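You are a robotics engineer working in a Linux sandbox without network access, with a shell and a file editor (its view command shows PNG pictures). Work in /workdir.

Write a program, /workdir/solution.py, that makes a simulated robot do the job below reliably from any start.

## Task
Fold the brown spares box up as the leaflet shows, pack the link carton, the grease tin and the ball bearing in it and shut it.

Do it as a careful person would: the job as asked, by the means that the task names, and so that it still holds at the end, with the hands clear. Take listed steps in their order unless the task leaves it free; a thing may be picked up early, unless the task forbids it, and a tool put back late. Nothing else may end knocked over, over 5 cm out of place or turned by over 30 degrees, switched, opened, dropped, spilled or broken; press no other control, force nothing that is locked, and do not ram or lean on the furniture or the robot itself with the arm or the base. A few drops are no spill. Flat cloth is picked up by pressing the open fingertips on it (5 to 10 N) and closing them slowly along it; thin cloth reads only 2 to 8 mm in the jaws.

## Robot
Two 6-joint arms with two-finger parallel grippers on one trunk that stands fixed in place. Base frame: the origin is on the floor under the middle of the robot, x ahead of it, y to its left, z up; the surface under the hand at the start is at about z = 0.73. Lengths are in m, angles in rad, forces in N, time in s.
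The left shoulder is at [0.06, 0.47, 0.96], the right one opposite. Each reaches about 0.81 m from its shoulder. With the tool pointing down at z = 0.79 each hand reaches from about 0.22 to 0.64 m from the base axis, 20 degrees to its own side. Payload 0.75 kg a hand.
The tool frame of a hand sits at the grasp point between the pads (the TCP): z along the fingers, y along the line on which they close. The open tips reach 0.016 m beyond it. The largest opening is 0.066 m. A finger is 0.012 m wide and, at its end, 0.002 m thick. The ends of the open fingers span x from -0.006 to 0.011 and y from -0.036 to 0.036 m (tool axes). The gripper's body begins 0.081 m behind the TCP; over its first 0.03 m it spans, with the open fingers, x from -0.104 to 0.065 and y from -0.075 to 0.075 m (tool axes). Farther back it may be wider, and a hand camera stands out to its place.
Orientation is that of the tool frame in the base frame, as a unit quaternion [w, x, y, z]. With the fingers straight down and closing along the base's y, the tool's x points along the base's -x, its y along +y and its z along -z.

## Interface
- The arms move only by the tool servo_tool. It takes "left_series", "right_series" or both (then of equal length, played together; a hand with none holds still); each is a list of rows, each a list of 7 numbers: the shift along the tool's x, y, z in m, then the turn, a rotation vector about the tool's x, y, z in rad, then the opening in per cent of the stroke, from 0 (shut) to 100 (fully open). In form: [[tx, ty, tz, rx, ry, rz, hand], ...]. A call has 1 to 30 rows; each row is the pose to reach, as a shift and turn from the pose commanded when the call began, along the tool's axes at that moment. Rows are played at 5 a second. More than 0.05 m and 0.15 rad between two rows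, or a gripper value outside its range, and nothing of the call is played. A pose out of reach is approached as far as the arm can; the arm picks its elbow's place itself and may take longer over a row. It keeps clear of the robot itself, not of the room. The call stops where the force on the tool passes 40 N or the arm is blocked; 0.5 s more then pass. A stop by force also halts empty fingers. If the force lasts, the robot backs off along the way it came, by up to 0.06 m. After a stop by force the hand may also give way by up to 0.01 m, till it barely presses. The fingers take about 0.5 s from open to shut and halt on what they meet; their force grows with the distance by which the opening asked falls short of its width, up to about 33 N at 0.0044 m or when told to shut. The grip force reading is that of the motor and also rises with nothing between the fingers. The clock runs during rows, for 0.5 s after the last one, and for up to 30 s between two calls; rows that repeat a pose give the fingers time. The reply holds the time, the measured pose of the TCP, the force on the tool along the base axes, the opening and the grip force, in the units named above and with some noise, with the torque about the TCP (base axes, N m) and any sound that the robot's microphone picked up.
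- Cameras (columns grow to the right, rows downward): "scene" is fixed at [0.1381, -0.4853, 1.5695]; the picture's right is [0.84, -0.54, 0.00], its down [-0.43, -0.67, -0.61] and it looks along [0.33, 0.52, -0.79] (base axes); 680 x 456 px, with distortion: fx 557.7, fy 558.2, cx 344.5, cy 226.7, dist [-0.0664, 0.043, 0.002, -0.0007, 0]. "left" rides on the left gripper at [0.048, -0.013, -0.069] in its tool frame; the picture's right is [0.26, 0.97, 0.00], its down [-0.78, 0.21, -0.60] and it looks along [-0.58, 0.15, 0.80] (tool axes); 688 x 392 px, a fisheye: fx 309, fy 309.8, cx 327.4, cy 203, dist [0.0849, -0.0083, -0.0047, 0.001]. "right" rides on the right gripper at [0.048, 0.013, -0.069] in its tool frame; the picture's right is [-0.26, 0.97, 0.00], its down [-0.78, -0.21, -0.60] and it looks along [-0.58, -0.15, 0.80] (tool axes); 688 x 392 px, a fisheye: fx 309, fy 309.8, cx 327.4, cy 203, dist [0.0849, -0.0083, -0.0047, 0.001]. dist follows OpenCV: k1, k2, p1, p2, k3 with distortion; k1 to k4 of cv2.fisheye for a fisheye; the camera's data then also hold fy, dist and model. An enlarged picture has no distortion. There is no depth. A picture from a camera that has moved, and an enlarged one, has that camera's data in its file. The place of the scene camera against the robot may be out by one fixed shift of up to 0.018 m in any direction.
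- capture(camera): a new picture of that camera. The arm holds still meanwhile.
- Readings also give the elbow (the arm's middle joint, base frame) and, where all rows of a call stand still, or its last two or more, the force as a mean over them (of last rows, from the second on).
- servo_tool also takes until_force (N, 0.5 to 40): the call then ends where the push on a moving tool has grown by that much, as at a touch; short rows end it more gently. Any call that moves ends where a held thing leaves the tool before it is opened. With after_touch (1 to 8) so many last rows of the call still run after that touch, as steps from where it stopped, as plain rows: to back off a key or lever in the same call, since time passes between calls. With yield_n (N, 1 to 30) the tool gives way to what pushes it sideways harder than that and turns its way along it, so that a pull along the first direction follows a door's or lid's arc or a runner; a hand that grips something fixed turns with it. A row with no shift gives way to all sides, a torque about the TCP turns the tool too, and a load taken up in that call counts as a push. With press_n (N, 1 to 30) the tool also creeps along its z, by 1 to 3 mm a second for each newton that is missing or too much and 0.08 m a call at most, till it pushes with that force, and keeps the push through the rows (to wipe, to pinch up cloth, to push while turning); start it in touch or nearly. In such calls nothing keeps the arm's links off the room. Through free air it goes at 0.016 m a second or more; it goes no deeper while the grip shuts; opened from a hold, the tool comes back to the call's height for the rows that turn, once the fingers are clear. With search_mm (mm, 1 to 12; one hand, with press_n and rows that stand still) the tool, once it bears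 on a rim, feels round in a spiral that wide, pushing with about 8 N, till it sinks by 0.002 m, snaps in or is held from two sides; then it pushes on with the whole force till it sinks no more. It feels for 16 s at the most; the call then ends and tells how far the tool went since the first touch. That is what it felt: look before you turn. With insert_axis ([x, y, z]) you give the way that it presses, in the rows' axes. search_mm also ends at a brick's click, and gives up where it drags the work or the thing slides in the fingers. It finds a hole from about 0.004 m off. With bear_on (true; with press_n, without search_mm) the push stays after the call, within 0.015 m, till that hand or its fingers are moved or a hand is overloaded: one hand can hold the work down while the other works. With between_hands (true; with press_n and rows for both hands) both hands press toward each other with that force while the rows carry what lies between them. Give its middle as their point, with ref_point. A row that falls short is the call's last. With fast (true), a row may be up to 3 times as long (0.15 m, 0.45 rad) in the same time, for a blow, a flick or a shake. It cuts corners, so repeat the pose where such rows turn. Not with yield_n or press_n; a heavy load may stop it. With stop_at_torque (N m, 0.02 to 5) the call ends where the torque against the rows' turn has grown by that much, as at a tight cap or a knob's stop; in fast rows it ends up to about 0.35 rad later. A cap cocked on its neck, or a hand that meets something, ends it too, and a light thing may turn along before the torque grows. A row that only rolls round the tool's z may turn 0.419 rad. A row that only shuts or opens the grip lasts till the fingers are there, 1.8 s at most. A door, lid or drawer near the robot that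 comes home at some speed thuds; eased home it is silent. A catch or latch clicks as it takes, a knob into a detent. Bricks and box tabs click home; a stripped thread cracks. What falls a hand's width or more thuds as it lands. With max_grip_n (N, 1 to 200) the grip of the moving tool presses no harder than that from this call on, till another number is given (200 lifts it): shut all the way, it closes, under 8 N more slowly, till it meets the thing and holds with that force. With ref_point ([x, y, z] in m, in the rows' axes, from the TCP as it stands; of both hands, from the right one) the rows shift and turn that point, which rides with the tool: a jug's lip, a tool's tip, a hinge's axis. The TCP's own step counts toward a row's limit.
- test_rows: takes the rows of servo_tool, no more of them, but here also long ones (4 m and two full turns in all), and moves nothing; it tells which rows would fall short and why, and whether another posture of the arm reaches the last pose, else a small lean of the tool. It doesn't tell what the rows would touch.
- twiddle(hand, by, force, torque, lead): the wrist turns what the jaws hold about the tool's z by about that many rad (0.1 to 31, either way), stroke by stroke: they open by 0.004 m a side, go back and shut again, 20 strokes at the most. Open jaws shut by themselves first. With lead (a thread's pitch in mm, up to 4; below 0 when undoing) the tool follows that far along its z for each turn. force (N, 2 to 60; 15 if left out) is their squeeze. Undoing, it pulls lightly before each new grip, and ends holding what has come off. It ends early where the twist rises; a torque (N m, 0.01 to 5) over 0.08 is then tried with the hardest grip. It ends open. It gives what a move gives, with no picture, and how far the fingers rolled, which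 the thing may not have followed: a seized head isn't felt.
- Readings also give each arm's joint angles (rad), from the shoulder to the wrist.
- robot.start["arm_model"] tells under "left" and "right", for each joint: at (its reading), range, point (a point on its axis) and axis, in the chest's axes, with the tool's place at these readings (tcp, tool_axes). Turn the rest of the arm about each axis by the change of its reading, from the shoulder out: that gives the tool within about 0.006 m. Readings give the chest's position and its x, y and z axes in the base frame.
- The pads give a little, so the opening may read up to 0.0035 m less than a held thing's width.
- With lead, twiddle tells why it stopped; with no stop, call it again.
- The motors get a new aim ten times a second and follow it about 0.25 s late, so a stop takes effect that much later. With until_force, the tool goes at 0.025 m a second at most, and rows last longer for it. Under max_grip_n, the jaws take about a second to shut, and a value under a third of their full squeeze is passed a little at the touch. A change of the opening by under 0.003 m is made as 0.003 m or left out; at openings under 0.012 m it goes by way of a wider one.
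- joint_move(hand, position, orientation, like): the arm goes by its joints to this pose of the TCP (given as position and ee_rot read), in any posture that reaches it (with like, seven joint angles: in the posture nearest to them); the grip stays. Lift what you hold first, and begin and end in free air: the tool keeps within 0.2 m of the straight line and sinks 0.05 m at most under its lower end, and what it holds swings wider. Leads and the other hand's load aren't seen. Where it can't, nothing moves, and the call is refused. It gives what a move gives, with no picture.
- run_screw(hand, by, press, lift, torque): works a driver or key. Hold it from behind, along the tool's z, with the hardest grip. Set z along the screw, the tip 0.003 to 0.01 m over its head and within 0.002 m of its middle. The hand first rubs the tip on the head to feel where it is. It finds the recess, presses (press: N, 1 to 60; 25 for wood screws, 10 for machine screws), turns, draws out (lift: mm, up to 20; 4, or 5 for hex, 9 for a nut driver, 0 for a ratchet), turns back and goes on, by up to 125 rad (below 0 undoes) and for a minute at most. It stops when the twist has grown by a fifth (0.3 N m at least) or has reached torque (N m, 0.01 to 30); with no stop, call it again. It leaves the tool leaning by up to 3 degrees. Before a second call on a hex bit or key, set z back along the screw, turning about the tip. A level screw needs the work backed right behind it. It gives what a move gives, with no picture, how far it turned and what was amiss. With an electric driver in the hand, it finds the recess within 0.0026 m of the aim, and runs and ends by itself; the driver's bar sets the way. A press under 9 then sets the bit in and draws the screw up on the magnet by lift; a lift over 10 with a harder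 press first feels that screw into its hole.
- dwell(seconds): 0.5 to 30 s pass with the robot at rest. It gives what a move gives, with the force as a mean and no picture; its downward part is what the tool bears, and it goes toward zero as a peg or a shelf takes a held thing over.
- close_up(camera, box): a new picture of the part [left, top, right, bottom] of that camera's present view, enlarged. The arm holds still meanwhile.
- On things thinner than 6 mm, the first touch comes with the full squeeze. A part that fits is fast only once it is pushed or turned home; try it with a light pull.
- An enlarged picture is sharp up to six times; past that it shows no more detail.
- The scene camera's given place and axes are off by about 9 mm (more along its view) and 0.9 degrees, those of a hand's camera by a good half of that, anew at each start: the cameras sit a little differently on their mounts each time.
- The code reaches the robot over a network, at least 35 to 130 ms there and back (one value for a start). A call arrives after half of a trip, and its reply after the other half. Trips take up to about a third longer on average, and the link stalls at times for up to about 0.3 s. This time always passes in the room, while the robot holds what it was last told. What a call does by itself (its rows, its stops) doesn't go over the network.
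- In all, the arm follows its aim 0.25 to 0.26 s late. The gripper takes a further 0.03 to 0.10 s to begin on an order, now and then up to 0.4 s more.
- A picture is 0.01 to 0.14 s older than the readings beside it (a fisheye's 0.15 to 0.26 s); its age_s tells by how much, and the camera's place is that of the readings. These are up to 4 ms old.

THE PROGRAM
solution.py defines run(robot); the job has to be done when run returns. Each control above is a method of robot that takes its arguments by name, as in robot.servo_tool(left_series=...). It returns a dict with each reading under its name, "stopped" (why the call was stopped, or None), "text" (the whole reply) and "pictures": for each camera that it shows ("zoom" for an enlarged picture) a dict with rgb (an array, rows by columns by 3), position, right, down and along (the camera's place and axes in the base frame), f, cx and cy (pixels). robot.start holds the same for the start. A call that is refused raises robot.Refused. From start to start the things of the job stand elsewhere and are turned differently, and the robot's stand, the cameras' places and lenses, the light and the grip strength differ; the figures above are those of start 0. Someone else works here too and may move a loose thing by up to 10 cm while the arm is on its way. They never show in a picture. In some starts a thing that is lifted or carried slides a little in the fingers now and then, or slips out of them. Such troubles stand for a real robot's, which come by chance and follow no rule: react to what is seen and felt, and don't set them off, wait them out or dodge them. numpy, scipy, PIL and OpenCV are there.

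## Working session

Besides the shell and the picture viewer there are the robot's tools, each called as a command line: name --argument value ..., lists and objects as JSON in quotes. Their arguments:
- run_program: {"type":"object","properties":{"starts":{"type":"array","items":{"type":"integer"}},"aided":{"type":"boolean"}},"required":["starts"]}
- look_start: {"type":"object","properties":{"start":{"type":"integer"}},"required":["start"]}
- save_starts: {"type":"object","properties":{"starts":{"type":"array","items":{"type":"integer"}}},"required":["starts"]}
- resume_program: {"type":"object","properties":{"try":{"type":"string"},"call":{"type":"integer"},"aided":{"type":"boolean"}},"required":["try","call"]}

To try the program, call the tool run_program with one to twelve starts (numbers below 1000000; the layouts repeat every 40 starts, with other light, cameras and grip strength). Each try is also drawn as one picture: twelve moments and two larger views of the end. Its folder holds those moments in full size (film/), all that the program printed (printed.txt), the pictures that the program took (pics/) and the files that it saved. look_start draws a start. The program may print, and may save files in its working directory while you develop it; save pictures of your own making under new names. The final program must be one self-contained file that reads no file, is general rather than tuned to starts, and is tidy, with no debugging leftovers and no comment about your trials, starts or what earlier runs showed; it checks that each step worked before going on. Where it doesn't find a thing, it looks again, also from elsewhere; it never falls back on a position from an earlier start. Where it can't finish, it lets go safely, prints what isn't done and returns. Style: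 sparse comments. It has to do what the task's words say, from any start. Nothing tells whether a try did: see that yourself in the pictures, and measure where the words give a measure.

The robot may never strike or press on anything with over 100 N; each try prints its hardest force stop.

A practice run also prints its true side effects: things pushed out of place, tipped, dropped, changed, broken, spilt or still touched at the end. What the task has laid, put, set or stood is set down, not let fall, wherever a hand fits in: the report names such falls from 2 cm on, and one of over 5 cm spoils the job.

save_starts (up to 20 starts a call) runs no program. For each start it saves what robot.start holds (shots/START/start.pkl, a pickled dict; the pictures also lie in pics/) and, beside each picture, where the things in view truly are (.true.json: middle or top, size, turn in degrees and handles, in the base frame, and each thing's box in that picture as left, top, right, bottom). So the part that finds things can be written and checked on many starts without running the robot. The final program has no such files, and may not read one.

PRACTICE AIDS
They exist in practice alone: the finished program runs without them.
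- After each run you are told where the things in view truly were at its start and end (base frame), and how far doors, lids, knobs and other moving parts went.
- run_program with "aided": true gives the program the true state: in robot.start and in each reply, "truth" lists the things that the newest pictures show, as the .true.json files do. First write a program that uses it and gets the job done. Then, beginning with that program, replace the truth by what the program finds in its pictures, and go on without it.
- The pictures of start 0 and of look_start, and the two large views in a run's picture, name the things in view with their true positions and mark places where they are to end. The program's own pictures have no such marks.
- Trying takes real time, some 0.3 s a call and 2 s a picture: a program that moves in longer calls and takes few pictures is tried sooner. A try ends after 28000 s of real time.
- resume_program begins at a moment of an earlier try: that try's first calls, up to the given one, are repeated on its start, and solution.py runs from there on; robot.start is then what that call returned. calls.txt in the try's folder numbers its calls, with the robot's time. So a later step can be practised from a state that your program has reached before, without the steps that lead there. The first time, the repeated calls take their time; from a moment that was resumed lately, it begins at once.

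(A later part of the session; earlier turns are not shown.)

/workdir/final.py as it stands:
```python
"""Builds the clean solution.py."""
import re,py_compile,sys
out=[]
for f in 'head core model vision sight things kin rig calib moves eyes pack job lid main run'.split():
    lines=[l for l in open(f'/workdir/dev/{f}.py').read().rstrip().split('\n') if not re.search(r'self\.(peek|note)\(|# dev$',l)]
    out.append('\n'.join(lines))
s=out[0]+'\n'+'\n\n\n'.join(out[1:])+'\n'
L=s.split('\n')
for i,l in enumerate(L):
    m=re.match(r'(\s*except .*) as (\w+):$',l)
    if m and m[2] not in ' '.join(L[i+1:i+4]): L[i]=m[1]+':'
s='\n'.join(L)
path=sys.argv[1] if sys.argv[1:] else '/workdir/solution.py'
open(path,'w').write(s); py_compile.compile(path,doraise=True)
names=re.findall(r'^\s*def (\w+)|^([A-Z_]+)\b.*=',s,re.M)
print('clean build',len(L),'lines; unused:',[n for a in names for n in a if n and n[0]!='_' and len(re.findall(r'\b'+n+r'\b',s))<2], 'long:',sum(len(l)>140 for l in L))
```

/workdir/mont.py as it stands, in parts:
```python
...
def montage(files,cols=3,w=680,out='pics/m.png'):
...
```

```bash
cd /workdir; cat dev/lid.py dev/main.py dev/run.py dev/lab.py
```

```text
class Lid(Job):
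    def lift_lid(self, top=56):
        """Takes the flap between the fingers and pulls the back wall and the lid off the table by it."""
        def row(rise, gap, load=0.0):
            flap = min(self.angles['flap'], 104 - rise)
            angles = dict(back=0.85 * rise, lid=0.15 * rise, flap=flap)
            p = on_panel('flap', 0, 322, angles) * 1000
            return self.at(p, stance(AY, 10, 90 - rise - flap)), gap, self.force(panel_frames(angles)['lid'][:3, 2] * load)

        self.travel('left', row(0, 0.03)[0] @ frame(p=[0, 0, -0.035]), 0.03)
        self.work('left', [row(0, 0.03)], step=0.012, hold=1)
        self.work('left', [row(0, 0)], hold=4, grip=12)
        self.work('left', [row(a, 0, 1.5) for a in np.linspace(8, top, 6)], step=0.012, hold=2)
        self.peek('lifted', 'left', 0, 0.45, (0, 120, 60))
        self.work('left', [row(a, 0) for a in np.linspace(top - 10, 24, 3)], step=0.015)
        self.work('left', [row(22, 0.03)], hold=1)
        self.move('left', self.arms['left'].goal @ frame(p=[0, 0, -0.04]))

    def lid_row(self, rise, load=1.5, gap=0.04):
        back = min(0.72 * rise, 90)
        angles = dict(back=back, lid=rise - back)
        R = stance(AX, np.interp(rise, (20, 50, 130, 165, 180), (60, 66, 60, 50, 43)))
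        T = self.against('lid', angles, (0, np.interp(rise, (20, 60, 125, 150), (280, 262, 250, 228))), R, 0, gap)
        return T, gap, self.force(panel_frames(angles)['lid'][:3, 2] * load)

    def swing_lid(self):
        """Gets under the raised lid and carries it over, till it leans on the fingers above the box."""
        rise = np.clip(self.angles['back'] + self.angles['lid'], 16, 115)
        first = self.lid_row(rise, 0)
        self.travel('left', frame(p=self.force([0, 0.05, 0])) @ first[0], 0.04)
        self.work('left', [first] + [self.lid_row(r) for r in (28, 38, 50, 60, 75, 90, 105, 122) if r > rise], step=0.015, hold=1)
        self.peek('122', 'left', 0, 0.45, (0, 60, 60))
        self.release_front()
        self.move('left', self.lid_row(138), self.lid_row(152), step=0.01, hold=1)

    def tuck(self):
        """One right finger keeps the lid down, the other bends the springy flap in; the left hand stands behind the box."""
        def tips(gape, flap):
            angles = dict(back=90, lid=90 - gape, flap=flap)
            return on_panel('lid', 0, 272, angles, 0) * 1000, on_panel('flap', 0, 321, angles, 0) * 1000

        def row(upper, lower, load=0.0, down=1.5):
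            _, y, z = upper - lower
            gap = np.hypot(y, z) / 1000
            return self.at(lower, stance(AY, 0, -np.degrees(np.arctan2(z, y))), -1, gap), gap, self.force([0, load, -down])

        def both(*path, **options):
            self.play({'right': [row(*tips(gape, flap), load) for gape, flap, load in path],
                       'left': [(stop, 0.05, self.force([0, -load, 0])) for _, _, load in path]}, step=0.005, turn=0.06, hold=1, **options)

        now = self.angles['flap']
        first = row(*tips(28, now - 10))
        self.travel('right', frame(p=UP * 0.02) @ first[0], first[1], 0.16)
        self.move('right', row(*tips(23, now)), step=0.008, hold=1)
        self.peek('engaged', 'right', 0, 0.3, (0, -20, 60))
        stop = self.against('back', dict(back=90), (0, 126), stance(AX, 48), 0, 0.05)
        self.move('left', frame(p=self.force([0, 0.02, 0.02])) @ self.arms['left'].goal, frame(p=self.force([0, 0.025, 0.045])) @ stop,
                  frame(p=self.force([0, 0.02, 0])) @ stop, gap=0.05)
        self.move('left', stop, step=0.008, hold=1)
        self.peek('behind', 'left', 0, 0.3, (0, -20, 60))
        load = 2.5
        both((21, 85, 1.5), (19, 100, 2), (18, 112, load))
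        for _ in range(4):
            short = self.tip('left')[1] - self.tip('right', -1)[1] - (91.3 - tips(18, 112)[1][1])
            self.peek(f'short {short:.1f}', 'right', -1, 0.3, (0, -20, 60))
            if short < 2:
                break
            load += min(0.5 * short, 2.5)
            both((18, 112, load))
        both((13, 108, load), (9.5, 104, load))
        self.peek('tuck', 'right', -1, 0.3, (0, -20, 60))
        rest = np.array([0, -86, 57])
        self.play({'right': [row(tips(gape, 90)[0], rest, 0, 3) for gape in (7, 0)], 'left': [(stop, None, None)] * 2}, step=0.005, turn=0.06, hold=2)
        self.peek('shut', 'right', 1, 0.3, (0, -20, 60))
# Where the box stands for each stage so that both arms reach: y, and how y changes with the box's x.
PLACES = dict(prising=(0.16, 0.7), sides=(0.15, -0.3), front=(0.108, -0.75), packing=(-0.035, -0.3), lid=(-0.112, 0.9), wings=(-0.12, -0.3))
SIGNS = {'-': -1, '+': 1}
# How each panel is prised up: closing direction, a point of its crease, the way out to its edge, its length, the hand's tilt and roll.
PRISING = {'bend': (AY, (0, -136.6), -AY, 53.4, 12, 36), 'flap': (AY, (0, 300), AY, 40, 0, 42),
           **{'side' + end: (AX, (81.5 * s, 0), s * AX, 50.1, 0, 42) for end, s in SIGNS.items()},
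           **{'wing' + end: (AX, (77 * s, 235), s * AX, 41.6, 0, 42) for end, s in SIGNS.items()}}
WALLED = {'side-': 89, 'side+': 89, 'fear-': 90, 'fear+': 90, 'front': 89.5, 'bend': 179}


class Task(Lid):
    def survey(self, focus=0):
        """Takes the hands off the box and looks at it."""
        holding = self.holder and self.holder[0]
        self.attempt(self.park, *[h for h in HANDS if h != holding])
        self.attempt(self.let_go)
        self.look(focus)

    def insist(self, what, done, act, focus=0, tries=3):
        """Repeats a step till the pictures show that it has worked."""
        for attempt in range(tries):
            if done():
                return
            self.note(f'{what} #{attempt}')
            self.attempt(act, attempt)
            self.survey(focus)
        if not done():
            raise Trouble(f'could not {what}')

    def place(self, stage, within=0.008, turn=3):
        y, slope = PLACES[stage]
        x = max(0.408, self.edges[0] + 0.078)
        goal = planar(x, y + slope * (x - 0.39), 0)

        def there():
            off = inv(goal) @ self.box
            return abs(off[0, 3]) < max(within, 0.01) and abs(off[1, 3]) < within and abs(yaw_of(off)) < turn

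        self.insist('slide the box to its place', there, lambda _: self.drag(goal), 140 * (y < 0), 5)

    def prise(self, name):
        on_lid = name[0] in 'wf'

        def act(attempt):
            self.place('lid' if on_lid else 'prising', 0.012, 4)
            self.hoped = {name: 13 if name == 'bend' else 25}
            self.pry(*PRISING[name], (2.7, 3.1, 2.3)[attempt % 3])

        self.insist(f'prise up the {name}', lambda: self.angles[name] > (5 if name == 'bend' else 15), act, 160 * on_lid, 6)

    def least(self, kind):
        return min(self.angles[kind + end] for end in SIGNS)

    def begin(self):
        self.box = calibrate(self)
        self.angles, self.hoped, self.loose, self.things = hinges(dict.fromkeys(RANGES, 0.0)), {}, list(RANGES), {}
        self.edges = table_edges([self.overview(*view) for view in OVERVIEWS[1::-1]])
        self.stow()
        self.survey()

    def raise_panels(self):
        self.place('prising')
        for name in ('bend', 'side-', 'side+'):
            self.prise(name)

    def fold_sides(self):
        for end, s in SIGNS.items():
            def act(attempt):
                self.prise('side' + end)
                self.place('sides', 0.016)
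                self.hold('right', (-22 * s, -50), stance(-AX, 42), gap=STROKE)
                self.hoped = {'side' + end: 92, 'bear' + end: -38, 'fear' + end: -38}
                self.fold_up('side' + end, 20, stance(AX, 22 if s > 0 else 14, 8 * s), STROKE, min(154 + 4 * attempt, 162), 6)

            self.insist('fold a side up', lambda: self.angles['side' + end] > 84, act, tries=4)

    def fold_ears(self):
        def ears(hand, kind):
            for end in SIGNS:
                if self.angles[kind + end] < 55:
                    self.hoped.update({kind + end: 70, 'side' + end: self.angles['side' + end] - 7})
                    self.fold_ear(hand, kind + end)

        def back(_):
            self.place('sides', 0.016)
            self.hold('right', (0, -56), stance(-AX, 43), 18)
            ears('left', 'bear')

        def front(_):
            self.place('front')
            self.hold('left', (0, 28), stance(AX, 38), 18)
            ears('right', 'fear')

        def upright(_):
            self.place('front', 0.014)
            self.hold('right', (0, -40), stance(-AX, 38), 18)
            for name in ('side-', 'side+'):
                if self.angles[name] < 86:
                    self.hoped[name] = 92
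                    self.nudge(name)

        self.insist('fold the back ears in', lambda: self.least('bear') > 55, back, tries=4)
        self.insist('fold the front ears in', lambda: self.least('fear') > 55, front, tries=4)
        self.insist('set the sides upright', lambda: self.least('side') > 85, upright)

    def fold_front(self):
        def crease(_):
            self.prise('bend')
            self.place('front', 0.014)
            self.hoped = dict(bend=68)
            self.crease_inner()

        def lift(_):
            self.place('front', 0.012, 15)
            self.hold('left', (8, 20), stance(AX, 42), 25)
            self.hoped = {'front': 34, 'bend': 50, 'side-': 80, 'side+': 80}
            self.lift_front()

        def roll(_):
            self.place('front', 0.014, 15)
            self.hold('left', (8, 20), stance(AX, 42), 25)
            self.hoped = WALLED
            self.roll_in() if self.angles['front'] < 75 else self.straddle_wall()
            self.seat_wall()
            self.press_wall()

        self.insist('crease the inner wall', lambda: self.angles['bend'] > 52, crease)
        self.insist('raise the front wall', lambda: self.angles['front'] > 15, lift)
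        self.clicks = 0
        self.insist('roll the inner wall in', lambda: self.angles['front'] > 78 and self.clicks >= 2, roll, tries=4)
        self.angles = hinges({**self.angles, **WALLED})
        self.loose = [name for name in self.loose if name not in WALLED]

    def crease_ears(self):
        def pinch(_):
            self.place('front', 0.02, 6)
            self.grip_front()
            for name in ('bear-', 'bear+'):
                if self.angles[name] < 86:
                    self.hoped[name] = 91
                    self.pinch_ear(name)
            self.park('left')
            self.release_front()

        self.insist('crease the back ears', lambda: self.least('bear') > 86, pinch)

    def pack(self):
        def off_spot(name):
            return np.linalg.norm(apply(inv(self.box), self.things[name][:3, 3])[:2] * 1000 - THINGS[name]['spot'])

        def inside(name):
            return np.abs(apply(inv(self.box), self.things[name][:3, 3])[:2]).max() < 0.075

        self.stow()
        self.survey()
        for _ in range(10):
            self.place('packing', 0.012)
            self.find_things(THINGS, any(map(inside, THINGS)))
            astray = [name for name in THINGS if inside(name) and off_spot(name) > 14]
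            outside = [name for name in THINGS if not inside(name)]
            self.note(f'packing: astray {astray} outside {outside} ' + ' '.join(f'{off_spot(n):.0f}' for n in THINGS))
            if astray:
                self.attempt(self.rake, astray[0], apply(self.box, np.r_[THINGS[astray[0]]['spot'], 0] / 1000)[:2])
            elif outside:
                self.stow(outside)
                self.attempt(self.put_in, outside[0])
            else:
                return
            self.survey(60)
        raise Trouble('could not pack all three things')

    def raise_lid_panels(self):
        self.place('lid')
        for name in ('wing-', 'wing+', 'flap'):
            self.prise(name)

    def fold_lid_panels(self):
        for end, s in (('+', 1), ('-', -1)):
            def act(attempt):
                self.prise('wing' + end)
                self.place('wings', 0.014)
                self.hold('right', (-25 * s, 173), stance(AX, -22), 20, 0.03)
                self.hoped = {'wing' + end: 95}
                self.fold_up('wing' + end, 254, stance(AX, 20 if s > 0 else 10, 7 * s), STROKE, min(166 + 3 * attempt, 172), 0.5 + attempt)

            self.insist('fold a wing up', lambda: self.angles['wing' + end] > 90, act, 160, 4)

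        def flap(attempt):
            self.prise('flap')
            self.place('wings', 0.014)
            self.hold('right', (0, 170), stance(AX, -23), 20, 0.045)
            self.hoped = dict(flap=66)
            self.fold_up('flap', 0, stance(AY, 0, 20), 0.04, 120 + 8 * attempt)

        self.insist('fold the flap up', lambda: self.angles['flap'] > 52, flap, 160)

    def shut(self):
        def rise():
            return self.angles['back'] + self.angles['lid']

        def act(_):
            if rise() < 8:
                self.place('wings', 0.014)
            self.grip_front(-33, 43)
            if rise() < 8:
                self.hoped = dict(back=13)
                self.lift_lid()
                self.look(160, ['left'])
            self.hoped = dict(back=90, lid=62)
            self.swing_lid()
            self.look(0, ['right'])
            self.hoped = dict(back=89, lid=91)
            self.tuck()
            self.lift_off('right')
            self.move('left', frame(p=self.force([0, 0.03, 0])) @ self.arms['left'].goal)

        self.loose = ['back', 'lid']
        self.insist('shut the lid', lambda: rise() > 170 and self.angles['back'] > 74, act, 60)
STAGES = (('finding the blank', [Task.begin]),
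          ('folding the box up', [Task.raise_panels, Task.fold_sides, Task.fold_ears, Task.fold_front, Task.crease_ears]),
          ('packing it', [Task.pack]),
          ('shutting it', [Task.raise_lid_panels, Task.fold_lid_panels, Task.shut]))


def run(robot):
    task = Task(robot)
    for done, (_, steps) in enumerate(STAGES):
        try:
            for step in steps:
                step(task)
        except task.mishaps as trouble:
            print(f'Stopped: {trouble}. Not done: ' + ', '.join(what for what, _ in STAGES[done:]) + '.')
            task.attempt(task.back_off)
            for hand in HANDS:
                task.attempt(task.park, hand)
            return
    print('The box is folded, packed and shut.')
import pickle, time, os, traceback
np.set_printoptions(suppress=True, linewidth=200)
NAMES = {'left side': 'side-', 'right side': 'side+', 'left front ear': 'fear-', 'right front ear': 'fear+', 'left back ear': 'bear-', 'right back ear': 'bear+',
         'front wall': 'front', 'wall top': 'top', 'inner wall': 'inner', 'back wall': 'back', 'lid': 'lid', 'lid flap': 'flap', 'left lid wing': 'wing-', 'right lid wing': 'wing+'}
PIVOTS = {'inner': (0, -143.3), 'top': (0, -136.6), 'front': (0, -86.6), 'back': (0, 86.6), 'lid': (0, 136.7), 'side+': (81.5, 0), 'side-': (-81.5, 0), 'fear+': (107.3, -83.2),
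          'fear-': (-107.3, -83.2), 'bear+': (107.3, 83.2), 'bear-': (-107.3, 83.2), 'wing+': (76.8, 218.3), 'wing-': (-76.8, 218.3)}
LOG = open('log.txt', 'a', buffering=1)
def log(*a): print(*a, file=LOG)

class Spy:
    """Development wrapper: counts calls and keeps the truth."""
    def __init__(self, robot):
        self._r, self.start, self.n, self.truth, self.fresh, self.file, self.t = robot, robot.start, 0, {}, {}, None, 0
        self.Refused, self.last = robot.Refused, robot.start
        self._note(robot.start)
    def _note(self, r):
        for t in r.get('truth') or []: self.truth[t['name']] = self.fresh[t['name']] = t
        for k, pic in (r.get('pictures') or {}).items():
            self.file = f'v{self.n:04d}_{k}'
            if self.n: cv2.imwrite(self.file + '.png', pic['rgb'][:, :, ::-1]); pickle.dump({a: b for a, b in pic.items() if a != 'rgb'}, open(self.file + '.pkl', 'wb'))
        self.t = r.get('time', self.t)
    def __getattr__(self, name):
        def call(**kw):
            r = getattr(self._r, name)(**kw); self.n += 1; self._note(r)
            for line in r['text'].split('\n'):
                if line and not re.match(r'(taken|time|stops so far|left_|right_|chest|.*joints allow|.*times; it has|.*picture|.*\.png)', line): log('  TEXT', self.n, line[:260])
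            if r.get('stopped') and 'left the tool' not in r['stopped']:
                for h in HANDS:
                    log('  STOP', h, 'before', self.last.get(h + '_position'), self.last.get(h + '_force'), 'after', r[h + '_position'], r[h + '_force'], r[h + '_joint angles'], np.round(kw.get(h + '_series', [[0]])[:3], 3).tolist())
            if 'left_position' in r: self.last = r
            return r
        return call

class Lab(Task):
    STEPS = ('begin', 'raise_panels', 'fold_sides', 'fold_ears', 'fold_front', 'crease_ears', 'pack', 'raise_lid_panels', 'fold_lid_panels', 'shut')
    trace = ''; peeks = True; shown = {}
    def note(self, text): log(f'[{self.robot.n} {self.robot.t:.0f}s] {text}')
    @property
    def aided(self): return bool(self.robot.truth)
    def checkpoint(self, name, quiet=False):
        d = {k: v for k, v in self.__dict__.items() if k not in ('robot', 'reply', 'arms', 'cams')}
        d['_arms'] = {h: {k: (v.__dict__ if k in ('chain', 'lens') else v) for k, v in a.__dict__.items()} for h, a in self.arms.items()}
        d['_n'], d['_truth'] = self.robot.n, self.robot.truth
        pickle.dump(d, open(f'ck_{name}.pkl', 'wb')); quiet or self.note(f'=== checkpoint {name}')
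    @classmethod
    def restore(cls, robot, path):
        d = pickle.load(open(path, 'rb')); g = cls.__new__(cls)
        def mk(c, dd):
            o = c.__new__(c); o.__dict__.update(dd); return o
        g.__dict__.update({k: v for k, v in d.items() if k[0] != '_'})
        g.robot, g.reply = Spy(robot), robot.start
        g.robot.n = d['_n']; g.robot.truth = {**d['_truth'], **g.robot.truth}
        g.arms = {h: mk(Arm, {k: mk(Chain, v) if k == 'chain' else mk(Camera, v) if k == 'lens' else v for k, v in a.items()}) for h, a in d['_arms'].items()}
        for a in g.arms.values(): a.__dict__.setdefault('gentle', False)
        return g
    def scene_picture(self, centre, width):
        if 'scene_' not in self.__dict__:
            self.scene_ = {k: v for k, v in Camera(self.robot.capture(camera='scene')['pictures']['scene']).__dict__.items()}
        scene = Camera.__new__(Camera); scene.__dict__.update(self.scene_)
        rows, cols = scene.rgb.shape[:2]; u, v = scene.project(centre)
        w = min(width * scene.f[0] / np.linalg.norm(scene.T[:3, 3] - centre), cols) / 2; h = w * rows / cols
        u, v = np.clip(u, w, cols - w), np.clip(v, h, rows - h)
        self.robot.close_up(camera='scene', box=[int(u - w), int(v - h), int(u + w), int(v + h)])
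    def read_truth(self):
        """True pose (refined from the pivots) and angles, from the freshest pictures."""
        fresh = {NAMES[n[17:]]: t for n, t in self.robot.fresh.items() if n[17:] in NAMES}
        self.true_angles = A = {**getattr(self, 'true_angles', {}), **{n: t['now'] for n, t in fresh.items()}}
        b = self.robot.truth['brown spares box']; B = planar(*b['centre'][:2], b['yaw'])
        use = [n for n in fresh if n in PIVOTS]
        if len(use) > 4 and not b['tilt']:
            P = np.array([on_panel(n, *PIVOTS[n], A)[:2] for n in use]); Q = np.array([fresh[n]['pivot'][:2] for n in use])
            p, q = P - P.mean(0), Q - Q.mean(0); yaw = np.degrees(np.arctan2((p[:, 0] * q[:, 1] - p[:, 1] * q[:, 0]).sum(), (p * q).sum()))
            B = planar(*(Q.mean(0) - rot(UP, yaw)[:2, :2] @ P.mean(0)), yaw)
        self.__dict__.setdefault('gauge', self.box @ inv(B))
        return self.gauge @ B, A, [n for n in NAMES.values() if n not in fresh], b
    def report(self, tag, B, A, missing, b, before=None):
        d = inv(self.box if before is None else before) @ B
        changed = {n: v for n, v in A.items() if abs(v - self.shown.get(n, 0)) > 1.5}; self.shown = {**self.shown, **changed}
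        self.note(f"  {tag} | " + ' '.join(f'{n}={v:.0f}' for n, v in sorted(changed.items())) + f" | off {d[0, 3] * 1000:.0f} {d[1, 3] * 1000:.0f} {yaw_of(d):.1f}"
                  + (f" z{b['centre'][2] * 1000 - 731:.0f} tilt{b['tilt']}" if b['tilt'] or b['centre'][2] > 0.7325 else ''))
    def keep(self, kind, **kw):
        with open('views.pkl', 'ab') as f: pickle.dump(dict(kind=kind, n=self.robot.n, **kw), f)
    def hand_picture(self, hand):
        cam = super().hand_picture(hand); cam.meta = (self.robot.file, cam.T, self.arms[hand].mount, self.arms[hand].gap); self.cams = {**getattr(self, 'cams', {}), hand: cam.meta}; return cam
    def stow(self, *a):
        if 'gauge' not in self.__dict__:
            self.note(f'edges {np.round(self.edges, 3)} views {[(a, b, float(c)) for a, b, c in self.views if c > 5 or b < 100]}')
            if self.aided: self.robot.fresh = {}; self.scene_picture(apply(self.box, [0, 0.07, 0]), 0.5); self.read_truth()
            else: self.gauge = np.eye(4)
        super().stow(*a)
    def survey(self, focus=0):
        if self.aided: self.robot.fresh = {}; self.scene_picture(apply(self.box, [0, focus / 1000, 0.02]), 0.5); self.early = self.read_truth()[2]
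        super().survey(focus); self.checkpoint(str(self.robot.n), True)
    def look(self, focus=0, hands=HANDS):
        self.robot.fresh, self.cams, before, hoped = {}, {}, (self.box, dict(self.angles)), dict(self.hoped)
        try: super().look(focus, hands)
        finally:
            tag = f'look ({self.box[0, 3]:.3f} {self.box[1, 3]:.3f} {yaw_of(self.box):.0f})'
            if self.aided:
                t = list(self.read_truth()); t[2] = [n for n in t[2] if n in getattr(self, 'early', t[2])]; self.early = list(NAMES.values())
                A = {**t[1], 'bend': t[1].get('top', 0) + t[1].get('inner', 0)}; d = inv(t[0]) @ self.box
                wrong = ' '.join(f'{n}:{self.angles[n]:.0f}/{A[n]:.0f}' for n in self.loose if n in A and n not in t[2] and abs(A[n] - self.angles[n]) > 4.5)
                self.report(tag + (f' WRONG {wrong}' if wrong else '') + (f' POSE {(d[:2, 3] * 1000).round(1)} {yaw_of(d):.1f}' if stride(d, np.eye(4), 0.0035, 0.02) > 1 else ''), *t, before[0])
            else:
                t = (self.box, {n: a for n, a in self.angles.items() if n != 'bend'}, [], dict(tilt=0, centre=[0, 0, 0])); self.report(tag, *t, before[0])
            self.keep('box', cams=self.cams, before=before, hoped=hoped, loose=self.loose, box=t[0], angles=dict(t[1]), missing=t[2], focus=focus, aided=self.aided)
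    def peek(self, tag='', h=None, k=0, size=0.4, at=(0, 0, 30)):
        if not (self.peeks and self.aided): return
        self.robot.fresh = {}; self.scene_picture(apply(self.box, np.array(at) / 1000), size)
        self.report(f'peek {tag} ' + ('' if h is None else f"tip {self.tip(h, k).round(1)} F {self.arms[h].force} gap {self.arms[h].gap * 1000:.0f}"), *self.read_truth())
    def true_things(self):
        return {n: self.gauge @ planar(*t['centre'][:2], t['yaw']) for n, t in self.robot.fresh.items() if n in THINGS}
    def overview(self, *a):
        self.robot.fresh = {}; cam = super().overview(*a)
        if 'gauge' in self.__dict__: self.keep('things', cam=cam.meta, things=self.true_things(), box=self.box)
        return cam
    def find_things(self, names, *a):
        n = self.robot.n; super().find_things(names, *a)
        for name in names:
            if name in self.robot.truth:
                t = self.robot.truth[name]; d = (self.things[name] - self.gauge @ planar(*t['centre'][:2], 0))[:2, 3] * 1000
                if np.abs(d).max() > 8: self.note(f'WRONG {name} {d.round()} true {t["centre"]} tilt {t.get("tilt")}')
        if self.robot.n - n > 5: self.note(f'    found after {self.robot.n - n} calls')
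    def hover(self, name, f):
        self.robot.fresh = {}; r = super().hover(name, f)
        self.keep('thing', cam=self.cams['right'], name=name, things=self.true_things(), box=self.box)
        if r is None: self.note(f'MOVED? {name} from {self.things[name][:2, 3].round(3)} true {self.robot.truth.get(name, {}).get("centre")}')
        return r
    def play(self, paths, **kw):
        try: super().play(paths, **kw)
        finally:
            for h in paths:
                if h[0] in self.trace:
                    a = self.arms[h]; e = np.degrees(rotvec(a.goal[:3, :3].T @ a.pose()[:3, :3]))
                    f = lambda v: ','.join(f'{x:.1f}' for x in v)
                    log(f"     {self.robot.n}{h[0]} {f(self.tip(h, -1))} / {f(self.tip(h, 1))} g{a.gap * 1000:.1f}/{self.reply[h + '_grip_force']:.0f} F{','.join(f'{x:.0f}' for x in a.force)} d{','.join(f'{x:.0f}' for x in (a.pose() - a.goal)[:3, 3] * 1000)} r{f(e)}")
    def pry(self, *a, **k):
        self.trace = 'l'
        try: super().pry(*a, **k)
        finally: self.trace = ''
    def steps(self, first='begin', last='shut'):
        S = self.STEPS
        for step in S[S.index(first):S.index(last) + 1]:
            try:
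                if step != 'begin': self.checkpoint(step)
                getattr(self, step)()
            except (Trouble, self.robot.Refused) as e:
                self.note(f'FAILED {step}: {e}'); print('FAILED', step, e); return
            except Exception:
                traceback.print_exc(); return
        self.checkpoint('end'); print('done', self.robot.n, round(self.robot.t))
```

```bash
cd /workdir; ls runs | tail -12; ls runs/090_start43 | head; sed -n '270,345p' runs/090_start43/calls.txt | cut -c1-150; cat lg.sh sm.sh
```

```text
087_start2
088_start2
089_start2
090_start43
091_start43
091_start44
091_start45
091_start46
091_start48
091_start50
092_start45
093_start45
calls.txt
film
film.png
pics
printed.txt
solution.py
270 591.3 s servo_tool
271 592.5 s servo_tool
272 594.0 s servo_tool
273 595.6 s servo_tool
274 597.1 s servo_tool
275 598.1 s servo_tool
276 599.7 s servo_tool
277 600.6 s servo_tool
278 605.0 s servo_tool
279 606.2 s servo_tool
280 607.6 s servo_tool
281 611.6 s servo_tool
282 611.7 s capture
283 611.7 s capture
284 615.1 s servo_tool
285 622.4 s servo_tool
286 623.2 s servo_tool
287 623.9 s servo_tool
288 624.7 s servo_tool
289 625.9 s servo_tool
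290 627.4 s servo_tool
291 631.6 s servo_tool
292 636.6 s servo_tool
293 638.0 s servo_tool
294 638.8 s servo_tool
295 643.4 s servo_tool
296 644.9 s servo_tool
297 645.9 s servo_tool
298 650.3 s servo_tool
299 650.3 s capture
300 650.4 s capture
301 653.9 s servo_tool
302 659.3 s servo_tool
303 660.0 s servo_tool
304 660.8 s servo_tool
305 661.9 s servo_tool
306 663.5 s servo_tool
307 665.5 s servo_tool
308 667.0 s servo_tool
309 668.0 s servo_tool
310 672.2 s servo_tool
311 676.0 s servo_tool
312 676.0 s capture
313 676.1 s capture
314 679.6 s servo_tool
315 685.2 s servo_tool
316 686.0 s servo_tool
317 686.8 s servo_tool
318 687.9 s servo_tool
319 689.5 s servo_tool
320 694.7 s servo_tool
321 699.1 s servo_tool
322 700.7 s servo_tool
323 701.4 s servo_tool
324 704.8 s servo_tool
325 710.3 s servo_tool
326 711.6 s servo_tool
327 712.4 s servo_tool
328 718.0 s servo_tool
329 719.5 s servo_tool
330 720.5 s servo_tool
331 724.7 s servo_tool
332 724.8 s capture
333 724.8 s capture
334 728.2 s servo_tool
335 734.1 s servo_tool
336 734.8 s servo_tool
337 736.0 s servo_tool
338 737.5 s servo_tool
339 742.3 s servo_tool
340 746.0 s servo_tool
341 747.3 s servo_tool
342 748.1 s servo_tool
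343 750.6 s servo_tool
344 754.2 s servo_tool
345 755.6 s servo_tool
#!/bin/sh
grep -v '^     [0-9]*[lr] ' /workdir/runs/$1/log.txt | grep -v 'shove\| rake ' | sed 's/the commanded pose is now the measured one//; s/(the readings are from after the stop)//; s/ ???* | off/ | off/' | cut -c1-${2:-170}
#!/bin/sh
for d in /workdir/runs/$1*; do echo "== $(basename $d)"; grep -E '#[1-9]|TROUBLE|STOP|WRONG|POSE|CARRY|MOVED|FAILED|fit 0\.[0-5]|TEXT|astray \[.[a-z]' $d/log.txt | grep -vE 'click|left the tool.*measured one|WRONG bend:[0-9]*/[0-9]* \||WRONG back:9./9. lid:[56]' | sed 's/the commanded pose is now the measured one//; s/(the readings are from after the stop)//; s/ | off.*//; s/look ([^)]*)//' | cut -c1-${2:-150}; done
```

```bash
cd /workdir; grep -v '^     ' runs/091_start43/log.txt | sed -n '1,80p' | cut -c1-200
```

```text
[42 78s] edges [ 0.26  -0.412] views [('l', 152, 14.6), ('l', 161, 5.6), ('l', 169, 12.5)]
[48 83s] rake grease tin [ 0.496 -0.273] [ 0.42 -0.24]
[57 94s]     shove miss [ 3. -0.] F [4.  0.  3.6]
[62 102s] rake link carton [ 0.58  -0.266] [ 0.54 -0.24]
[69 112s]     shove miss [ 3. -2.] F [6.5 0.8 4. ]
[81 131s]     fit 0.99
[81 131s]   look (0.419 0.013 -3) |  | off -0 -0 0.0
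[81 131s] === checkpoint raise_panels
[81 131s] slide the box to its place #0
[86 144s]     shove miss [-1. -0.] F [ 1.7 -7.4 19.8]
[93 156s]     shove miss [-2. -5.] F [10.5  5.3 19. ] [ 4. -2.] F [-5.6 -1.7 19.6]
[104 179s]     fit 0.98
[104 179s]   look (0.420 0.154 1) |  | off 8 -22 0.7
[104 179s] slide the box to its place #1
[111 191s]     shove miss [ 1. -0.] F [ 6.  -7.4 19.1]
[119 206s]     fit 0.99
[119 206s]   look (0.411 0.172 2) |  | off 3 -0 0.9
[119 206s] prise up the bend #0
[135 246s]     fit 0.98
[135 246s]   look (0.412 0.173 2) | inner=12 | off -1 2 0.2
[135 246s] prise up the side- #0
  TEXT 144 stopped in row 3 (left hand): the force on the tool passed its limit at 44 N (the readings are from after the stop); the commanded pose is now the measured one
  STOP left before [0.3312, 0.1809, 0.7557] [0.7, -3.4, 12.1] after [0.323, 0.1819, 0.7641] [-3.5, 2.5, 4.4] [0.648, 0.902, 0.0, 1.36, 0.361, 1.574, -1.07] [[0.003, 0.011, 0.002, -0.006, 0.002, 0.0, 5
  STOP right before [0.2653, -0.5164, 1.0029] [-0.3, -0.3, 0.4] after [0.2653, -0.5164, 1.0029] [-0.4, 0.0, -0.9] [-0.229, -0.454, 0.0, 2.203, 0.007, 1.428, -0.248] [[0]]
[144 269s] TROUBLE Trouble('stopped in row 3 (left hand): the force on the tool passed its limit at 44 N (the readings are from after the stop); the commanded pose is now the measured one')
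[154 285s]     fit 0.97
[154 285s]   look (0.411 0.176 2) | side-=18 | off -1 3 0.2
[154 285s] prise up the side+ #0
[172 326s]     fit 0.98
[172 326s]   look (0.407 0.176 2) | side+=21 | off -5 1 0.7
[172 326s] === checkpoint fold_sides
[172 326s] fold a side up #0
[172 326s] slide the box to its place #0
[179 338s]     shove miss [-0.  4.] F [-0.2  7.1 15.5]
[184 348s]     shove miss [4. 3.] F [-7.4 -3.3 15.3] [-3.  2.] F [-1.1 -8.9 18.2]
[185 349s]     shove miss [-0.  1.] F [-9.2 -4.2 15.3] [-3.  1.] F [ 5.6 -3.3 19.4]
[196 371s]     fit 0.97
[196 371s]   look (0.412 0.147 0) |  | off 4 1 1.7
[207 400s]   peek top tip [-45.9  19.4  18.4] F [-5.8 -2.9  8. ] gap 66 | bear-=-65 fear-=-65 side-=157 | off -1 0 0.3
[216 418s]     fit 0.97
[216 418s]   look (0.413 0.147 0) | bear-=-34 fear-=-34 side-=91 | off 0 1 -0.1
[216 418s] fold a side up #0
[227 447s]   peek top tip [46.1 20.  16.9] F [10.1 -2.2  9.4] gap 66 | bear+=-72 fear+=-72 side+=159 | off -2 0 0.7
[236 464s]     fit 0.93
[236 464s]   look (0.411 0.147 1) | bear+=-38 fear+=-38 side+=92 | off -2 1 0.9
[236 464s] === checkpoint fold_ears
[236 464s] fold the back ears in #0
[245 487s]   peek top tip [-47.2  61.   20.9] F [-1.   2.   0.7] gap 0 | bear-=136 side-=85 | off -1 1 0.0
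[250 497s]   peek top tip [52.3 57.5 22.8] F [-2.8  2.   0.9] gap 0 | bear+=133 bear-=70 side+=82 side-=82 | off 1 1 -1.6
[260 514s]     fit 0.95
[260 514s]   look (0.412 0.147 -0) WRONG bend:8/13 | bear+=68 | off 1 1 -1.3
[260 514s] fold the front ears in #0
[260 514s] slide the box to its place #0
[266 526s]     shove miss [2. 1.] F [ 0.5  7.  17.9]
[274 540s]     fit 0.94
[274 540s]   look (0.409 0.096 -0) WRONG bend:8/12 |  | off 2 3 0.6
[281 560s]   peek top tip [-56.7 -50.8  27.2] F [-1.6 -3.   1.7] gap 0 | fear-=139 side-=71 | off 1 -0 -0.2
[286 571s]   peek top tip [ 54.8 -55.9  27.9] F [-3.1 -3.3  1.1] gap 0 | fear+=132 fear-=72 side-=74 | off 1 -1 1.3
[296 589s]     fit 0.94
[296 589s]   look (0.410 0.096 1) | fear+=69 | off 2 -0 1.6
[296 589s] set the sides upright #0
[316 630s]     fit 0.98
[316 630s]   look (0.412 0.095 1) | side+=92 side-=92 | off -0 1 0.5
[316 630s] === checkpoint fold_front
[316 630s] crease the inner wall #0
[326 652s]   peek top tip [ -36.4 -110.8   35.7] F [ -8.4 -18.2  15.3] gap 29 | fear+=66 inner=27 top=102 | off -1 1 0.2
[335 669s]     fit 0.97
[335 669s]   look (0.412 0.097 1) | inner=14 top=52 | off -2 1 0.6
[335 669s] raise the front wall #0
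[344 691s]   peek lift tip [ -9.3 -93.6  81.4] F [-2.1 -8.9 -3.4] gap 2 | fear+=85 fear-=86 front=74 inner=3 side+=76 side-=80 top=22 | off -0 -1 0.5
[355 710s]     fit 0.91
[355 710s]   look (0.412 0.097 1) | fear+=68 fear-=72 front=35 inner=10 top=39 | off -0 -0 0.5
[355 710s] roll the inner wall in #0
[365 740s]   peek (87, 163) tip [-23.5 -48.   68.5] F [ -5.  -13.2   5.1] gap 56 | fear+=104 fear-=104 front=93 inner=15 side+=80 top=50 | off 0 -2 0.9
[369 744s]   peek (89, 215) tip [-21.9 -46.9  49.7] F [-11.3 -21.6  23. ] gap 42 | fear+=100 fear-=100 inner=73 side+=82 side-=82 top=27 | off -0 -2 0.3
[373 748s]   peek (90, 270) tip [-18.4 -74.   22.1] F [ 1.2 -3.2 10.8] gap 14 | fear+=92 fear-=92 front=90 inner=97 side+=88 side-=88 top=73 | off 0 -2 0.3
  TEXT 378 heard: click, click
[381 759s]   peek out tip [-42.6 -64.4  75.9] F [ 2.3  5.8 -1.8] gap 25 | fear+=90 fear-=90 inner=101 top=78 | off 0 -1 0.5
[407 797s]     fit 0.94
[407 797s]   look (0.415 0.099 1) WRONG bend:119/179 | inner=88 top=91 | off 1 -2 0.4
```

```bash
cd /workdir; ls runs/090_start43/pics | tr '\n' ' ' | cut -c1-1500; echo; python3 final.py /tmp/cur.py; diff /tmp/cur.py runs/090_start43/solution.py | head -60; cat mont.py
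```

```text
000_left.json 000_left.png 000_right.json 000_right.png 000_scene.json 000_scene.png 005_scene.json 005_scene.png 007_left.json 007_left.png 010_left.json 010_left.png 012_left.json 012_left.png 015_left.json 015_left.png 017_left.json 017_left.png 020_left.json 020_left.png 022_left.json 022_left.png 025_left.json 025_left.png 029_right.json 029_right.png 031_right.json 031_right.png 034_right.json 034_right.png 036_right.json 036_right.png 039_right.json 039_right.png 041_right.json 041_right.png 044_right.json 044_right.png 046_right.json 046_right.png 050_right.json 050_right.png 053_right.json 053_right.png 055_right.json 055_right.png 058_right.json 058_right.png 060_right.json 060_right.png 072_right.json 072_right.png 075_right.json 075_right.png 077_right.json 077_right.png 088_right.json 088_right.png 091_right.json 091_right.png 096_left.json 096_left.png 097_right.json 097_right.png 124_left.json 124_left.png 125_right.json 125_right.png 138_left.json 138_left.png 139_right.json 139_right.png 156_left.json 156_left.png 157_right.json 157_right.png 176_left.json 176_left.png 177_right.json 177_right.png 194_left.json 194_left.png 195_right.json 195_right.png 213_left.json 213_left.png 214_right.json 214_right.png 237_left.json 237_left.png 238_right.json 238_right.png 257_left.json 257_left.png 258_right.json 258_right.png 276_left.json 276_left.png 277_right.json 277_right.png 301_left.json 301_left.png 302_right.json 302_right.png 328_left.json 328_left.png 329_r

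clean build 1830 lines; unused: ['run'] long: 12
import sys,cv2,numpy as np,glob
def montage(files,cols=3,w=680,out='pics/m.png'):
    ims=[]
    for f in files:
        i=cv2.imread(f) if isinstance(f,str) else f
        i=cv2.resize(i,(w,int(i.shape[0]*w/i.shape[1])),interpolation=cv2.INTER_AREA)
        if isinstance(f,str): cv2.putText(i,f.split('/')[-1][:-4],(4,16),0,0.5,(0,255,255),1)
        ims.append(i)
    rows=[]
    for r in range(0,len(ims),cols):
        row=ims[r:r+cols]; h=max(i.shape[0] for i in row)
        row=[np.pad(i,((0,h-i.shape[0]),(0,0),(0,0))) for i in row]
        row+= [np.zeros((h,w,3),np.uint8)]*(cols-len(row))
        rows.append(np.hstack(row))
    cv2.imwrite(out,np.vstack(rows))
if __name__=='__main__':
    run=sorted(glob.glob(f'runs/*{sys.argv[1]}_start*'))[-1] if sys.argv[1]!='-' else sorted(glob.glob('runs/*'))[-1]
    fs=sorted(f for f in glob.glob(run+'/pics/*.png') if not f.split('/')[-1].startswith('000'))
    sel=sys.argv[2] if len(sys.argv)>2 else ':'
    cols=int(sys.argv[3]) if len(sys.argv)>3 else 3
    w=int(sys.argv[4]) if len(sys.argv)>4 else 600
    if len(sys.argv)>5: fs=[f for f in fs if sys.argv[5] in f.split('/')[-1]]
    fs=eval(f'fs[{sel}]') if ':' in sel else [fs[int(i)] for i in sel.split(',')]
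    montage(fs,cols,w)
```

```bash
cd /workdir; python3 - <<'E'
import glob
caps=[l.split()[0] for l in open('runs/090_start43/calls.txt') if 'capture' in l]
fs=sorted(f for f in glob.glob('runs/090_start43/pics/*.png') if not f.split('/')[-1].startswith('000'))
print(len(caps),len(fs))
print([(c,f.split('/')[-1]) for c,f in zip(caps,fs)][-22:])
from mont import montage
m=dict(zip(caps,fs))
montage([m[c] for c in ('299','300','312','313','332','333')],2,688)
E
```

```text
63 63
[('199', '237_left.png'), ('200', '238_right.png'), ('217', '257_left.png'), ('218', '258_right.png'), ('234', '276_left.png'), ('235', '277_right.png'), ('257', '301_left.png'), ('258', '302_right.png'), ('282', '328_left.png'), ('283', '329_right.png'), ('299', '346_left.png'), ('300', '347_right.png'), ('312', '360_left.png'), ('313', '361_right.png'), ('332', '381_left.png'), ('333', '382_right.png'), ('351', '401_left.png'), ('352', '402_right.png'), ('371', '422_left.png'), ('372', '423_right.png'), ('390', '442_left.png'), ('391', '443_right.png')]
```

View /workdir/pics/m.png

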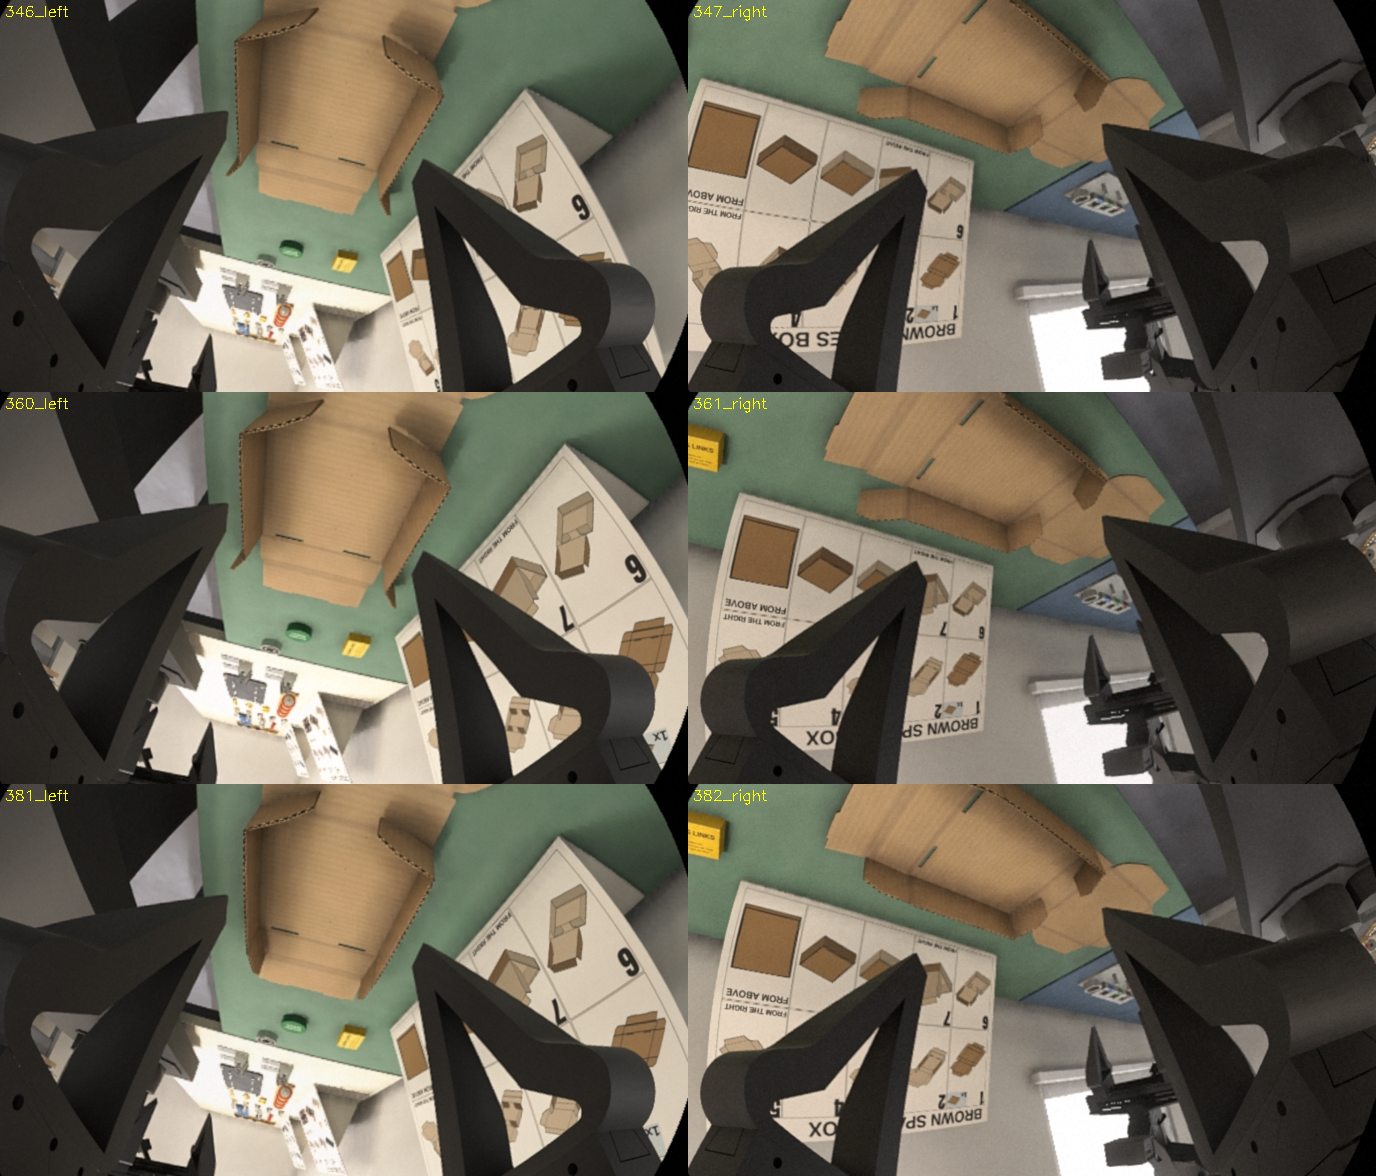

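```bash
cd /workdir; python3 - <<'E'
import cv2
from mont import montage
P='runs/090_start43/pics/'
ims=[]
for l,r in (('360_left','361_right'),('381_left','382_right'),('442_left','443_right')):
    a=cv2.imread(P+l+'.png')[100:250,200:440]; b=cv2.imread(P+r+'.png')[0:175,120:400]
    ims+= [cv2.resize(a,None,fx=3,fy=3,interpolation=cv2.INTER_CUBIC),cv2.resize(b,None,fx=2.57,fy=2.57,interpolation=cv2.INTER_CUBIC)]
montage(ims,2,700)
E
```

```text
(no output)
```

View /workdir/pics/m.png

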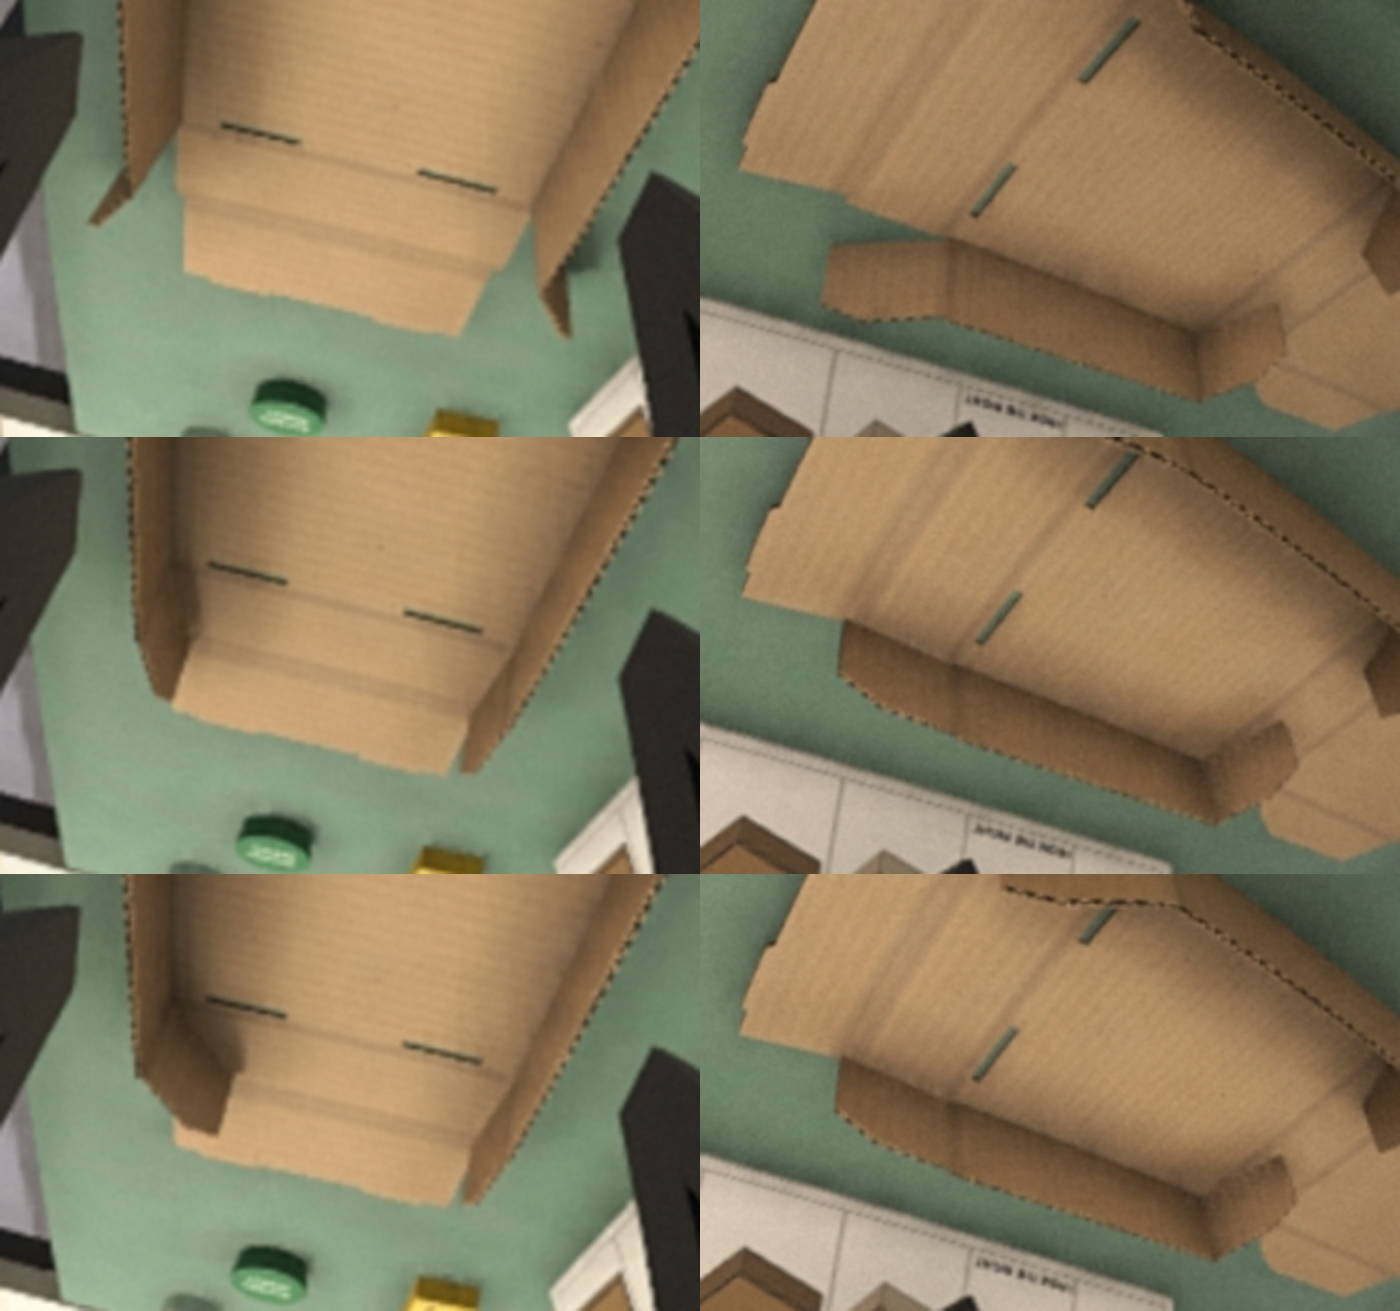

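```bash
cd /workdir; for d in runs/07[2-9]* runs/08* runs/09*; do [ -f $d/log.txt ] || continue; grep -q 'prise up the bend' $d/log.txt || continue; echo "$(basename $d): $(awk '/prise up the bend/{f=1} f&&/ look /{print; f=0}' $d/log.txt | sed 's/.*look ([^)]*)//; s/| off.*//' | tr '\n' ';') || $(grep -c 'fold the front ears in' $d/log.txt) $(awk '/fold the front ears in/{f=1} /set the sides|checkpoint fold_front/{f=0} f&&/peek top/{print}' $d/log.txt | sed 's/.*gap [0-9]* |//; s/| off.*//' | tr '\n' ';')"; done | cut -c1-220
```

```text
077_start7:  | inner=16 ; || 1  fear-=141 side-=72 ; fear+=140 fear-=73 side-=74 ;
078_start1:  | inner=17 ; || 1  fear-=136 side-=71 ; fear+=140 fear-=70 side+=82 side-=73 ;
078_start14:  | inner=15 top=3 ; || 1  fear-=135 side-=73 ; fear+=140 fear-=70 side+=80 ;
078_start2:  | inner=19 ; || 1  fear-=138 side-=71 ; fear+=138 fear-=71 side+=84 side-=74 ;
078_start20:  | inner=17 ; || 1  fear-=138 side-=71 ; fear+=137 fear-=71 side+=83 side-=74 ;
078_start26:  | inner=17 ; || 1  fear-=142 side-=70 ; fear+=140 fear-=73 side-=73 ;
078_start33:  | inner=21 ; || 1  fear-=142 side-=71 ; fear+=139 fear-=73 side-=74 ;
078_start38:  | inner=19 ; || 1  fear-=138 side-=72 ; fear+=142 fear-=72 side-=75 ;
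078_start9:  | inner=14 ; WRONG bend:9/15 |  ; || 1  fear-=143 side-=75 ; fear+=142 fear-=74 ;
085_start2:  | inner=11 ; || 1  fear-=139 side-=71 ; fear+=138 fear-=72 side-=75 ;
091_start43:  | inner=12 ; || 1  fear-=139 side-=71 ; fear+=132 fear-=72 side-=74 ;
091_start44:  | inner=12 ; || 1  fear-=139 side-=76 ; fear+=139 fear-=72 side+=83 ;
091_start45:  | inner=12 ; || 1  fear-=140 side-=71 ; fear+=136 fear-=72 side+=84 side-=74 ;
091_start46:  | inner=11 ; || 1  fear-=136 side-=72 ; fear+=139 fear-=71 side+=84 side-=74 ;
091_start48:  | inner=10 top=2 ; || 1  fear-=137 side-=69 ; fear+=135 fear-=71 side+=82 side-=72 ;
091_start50:  | inner=12 ; || 1  fear-=140 side-=70 ; fear+=138 fear-=72 side+=83 side-=73 ;
```

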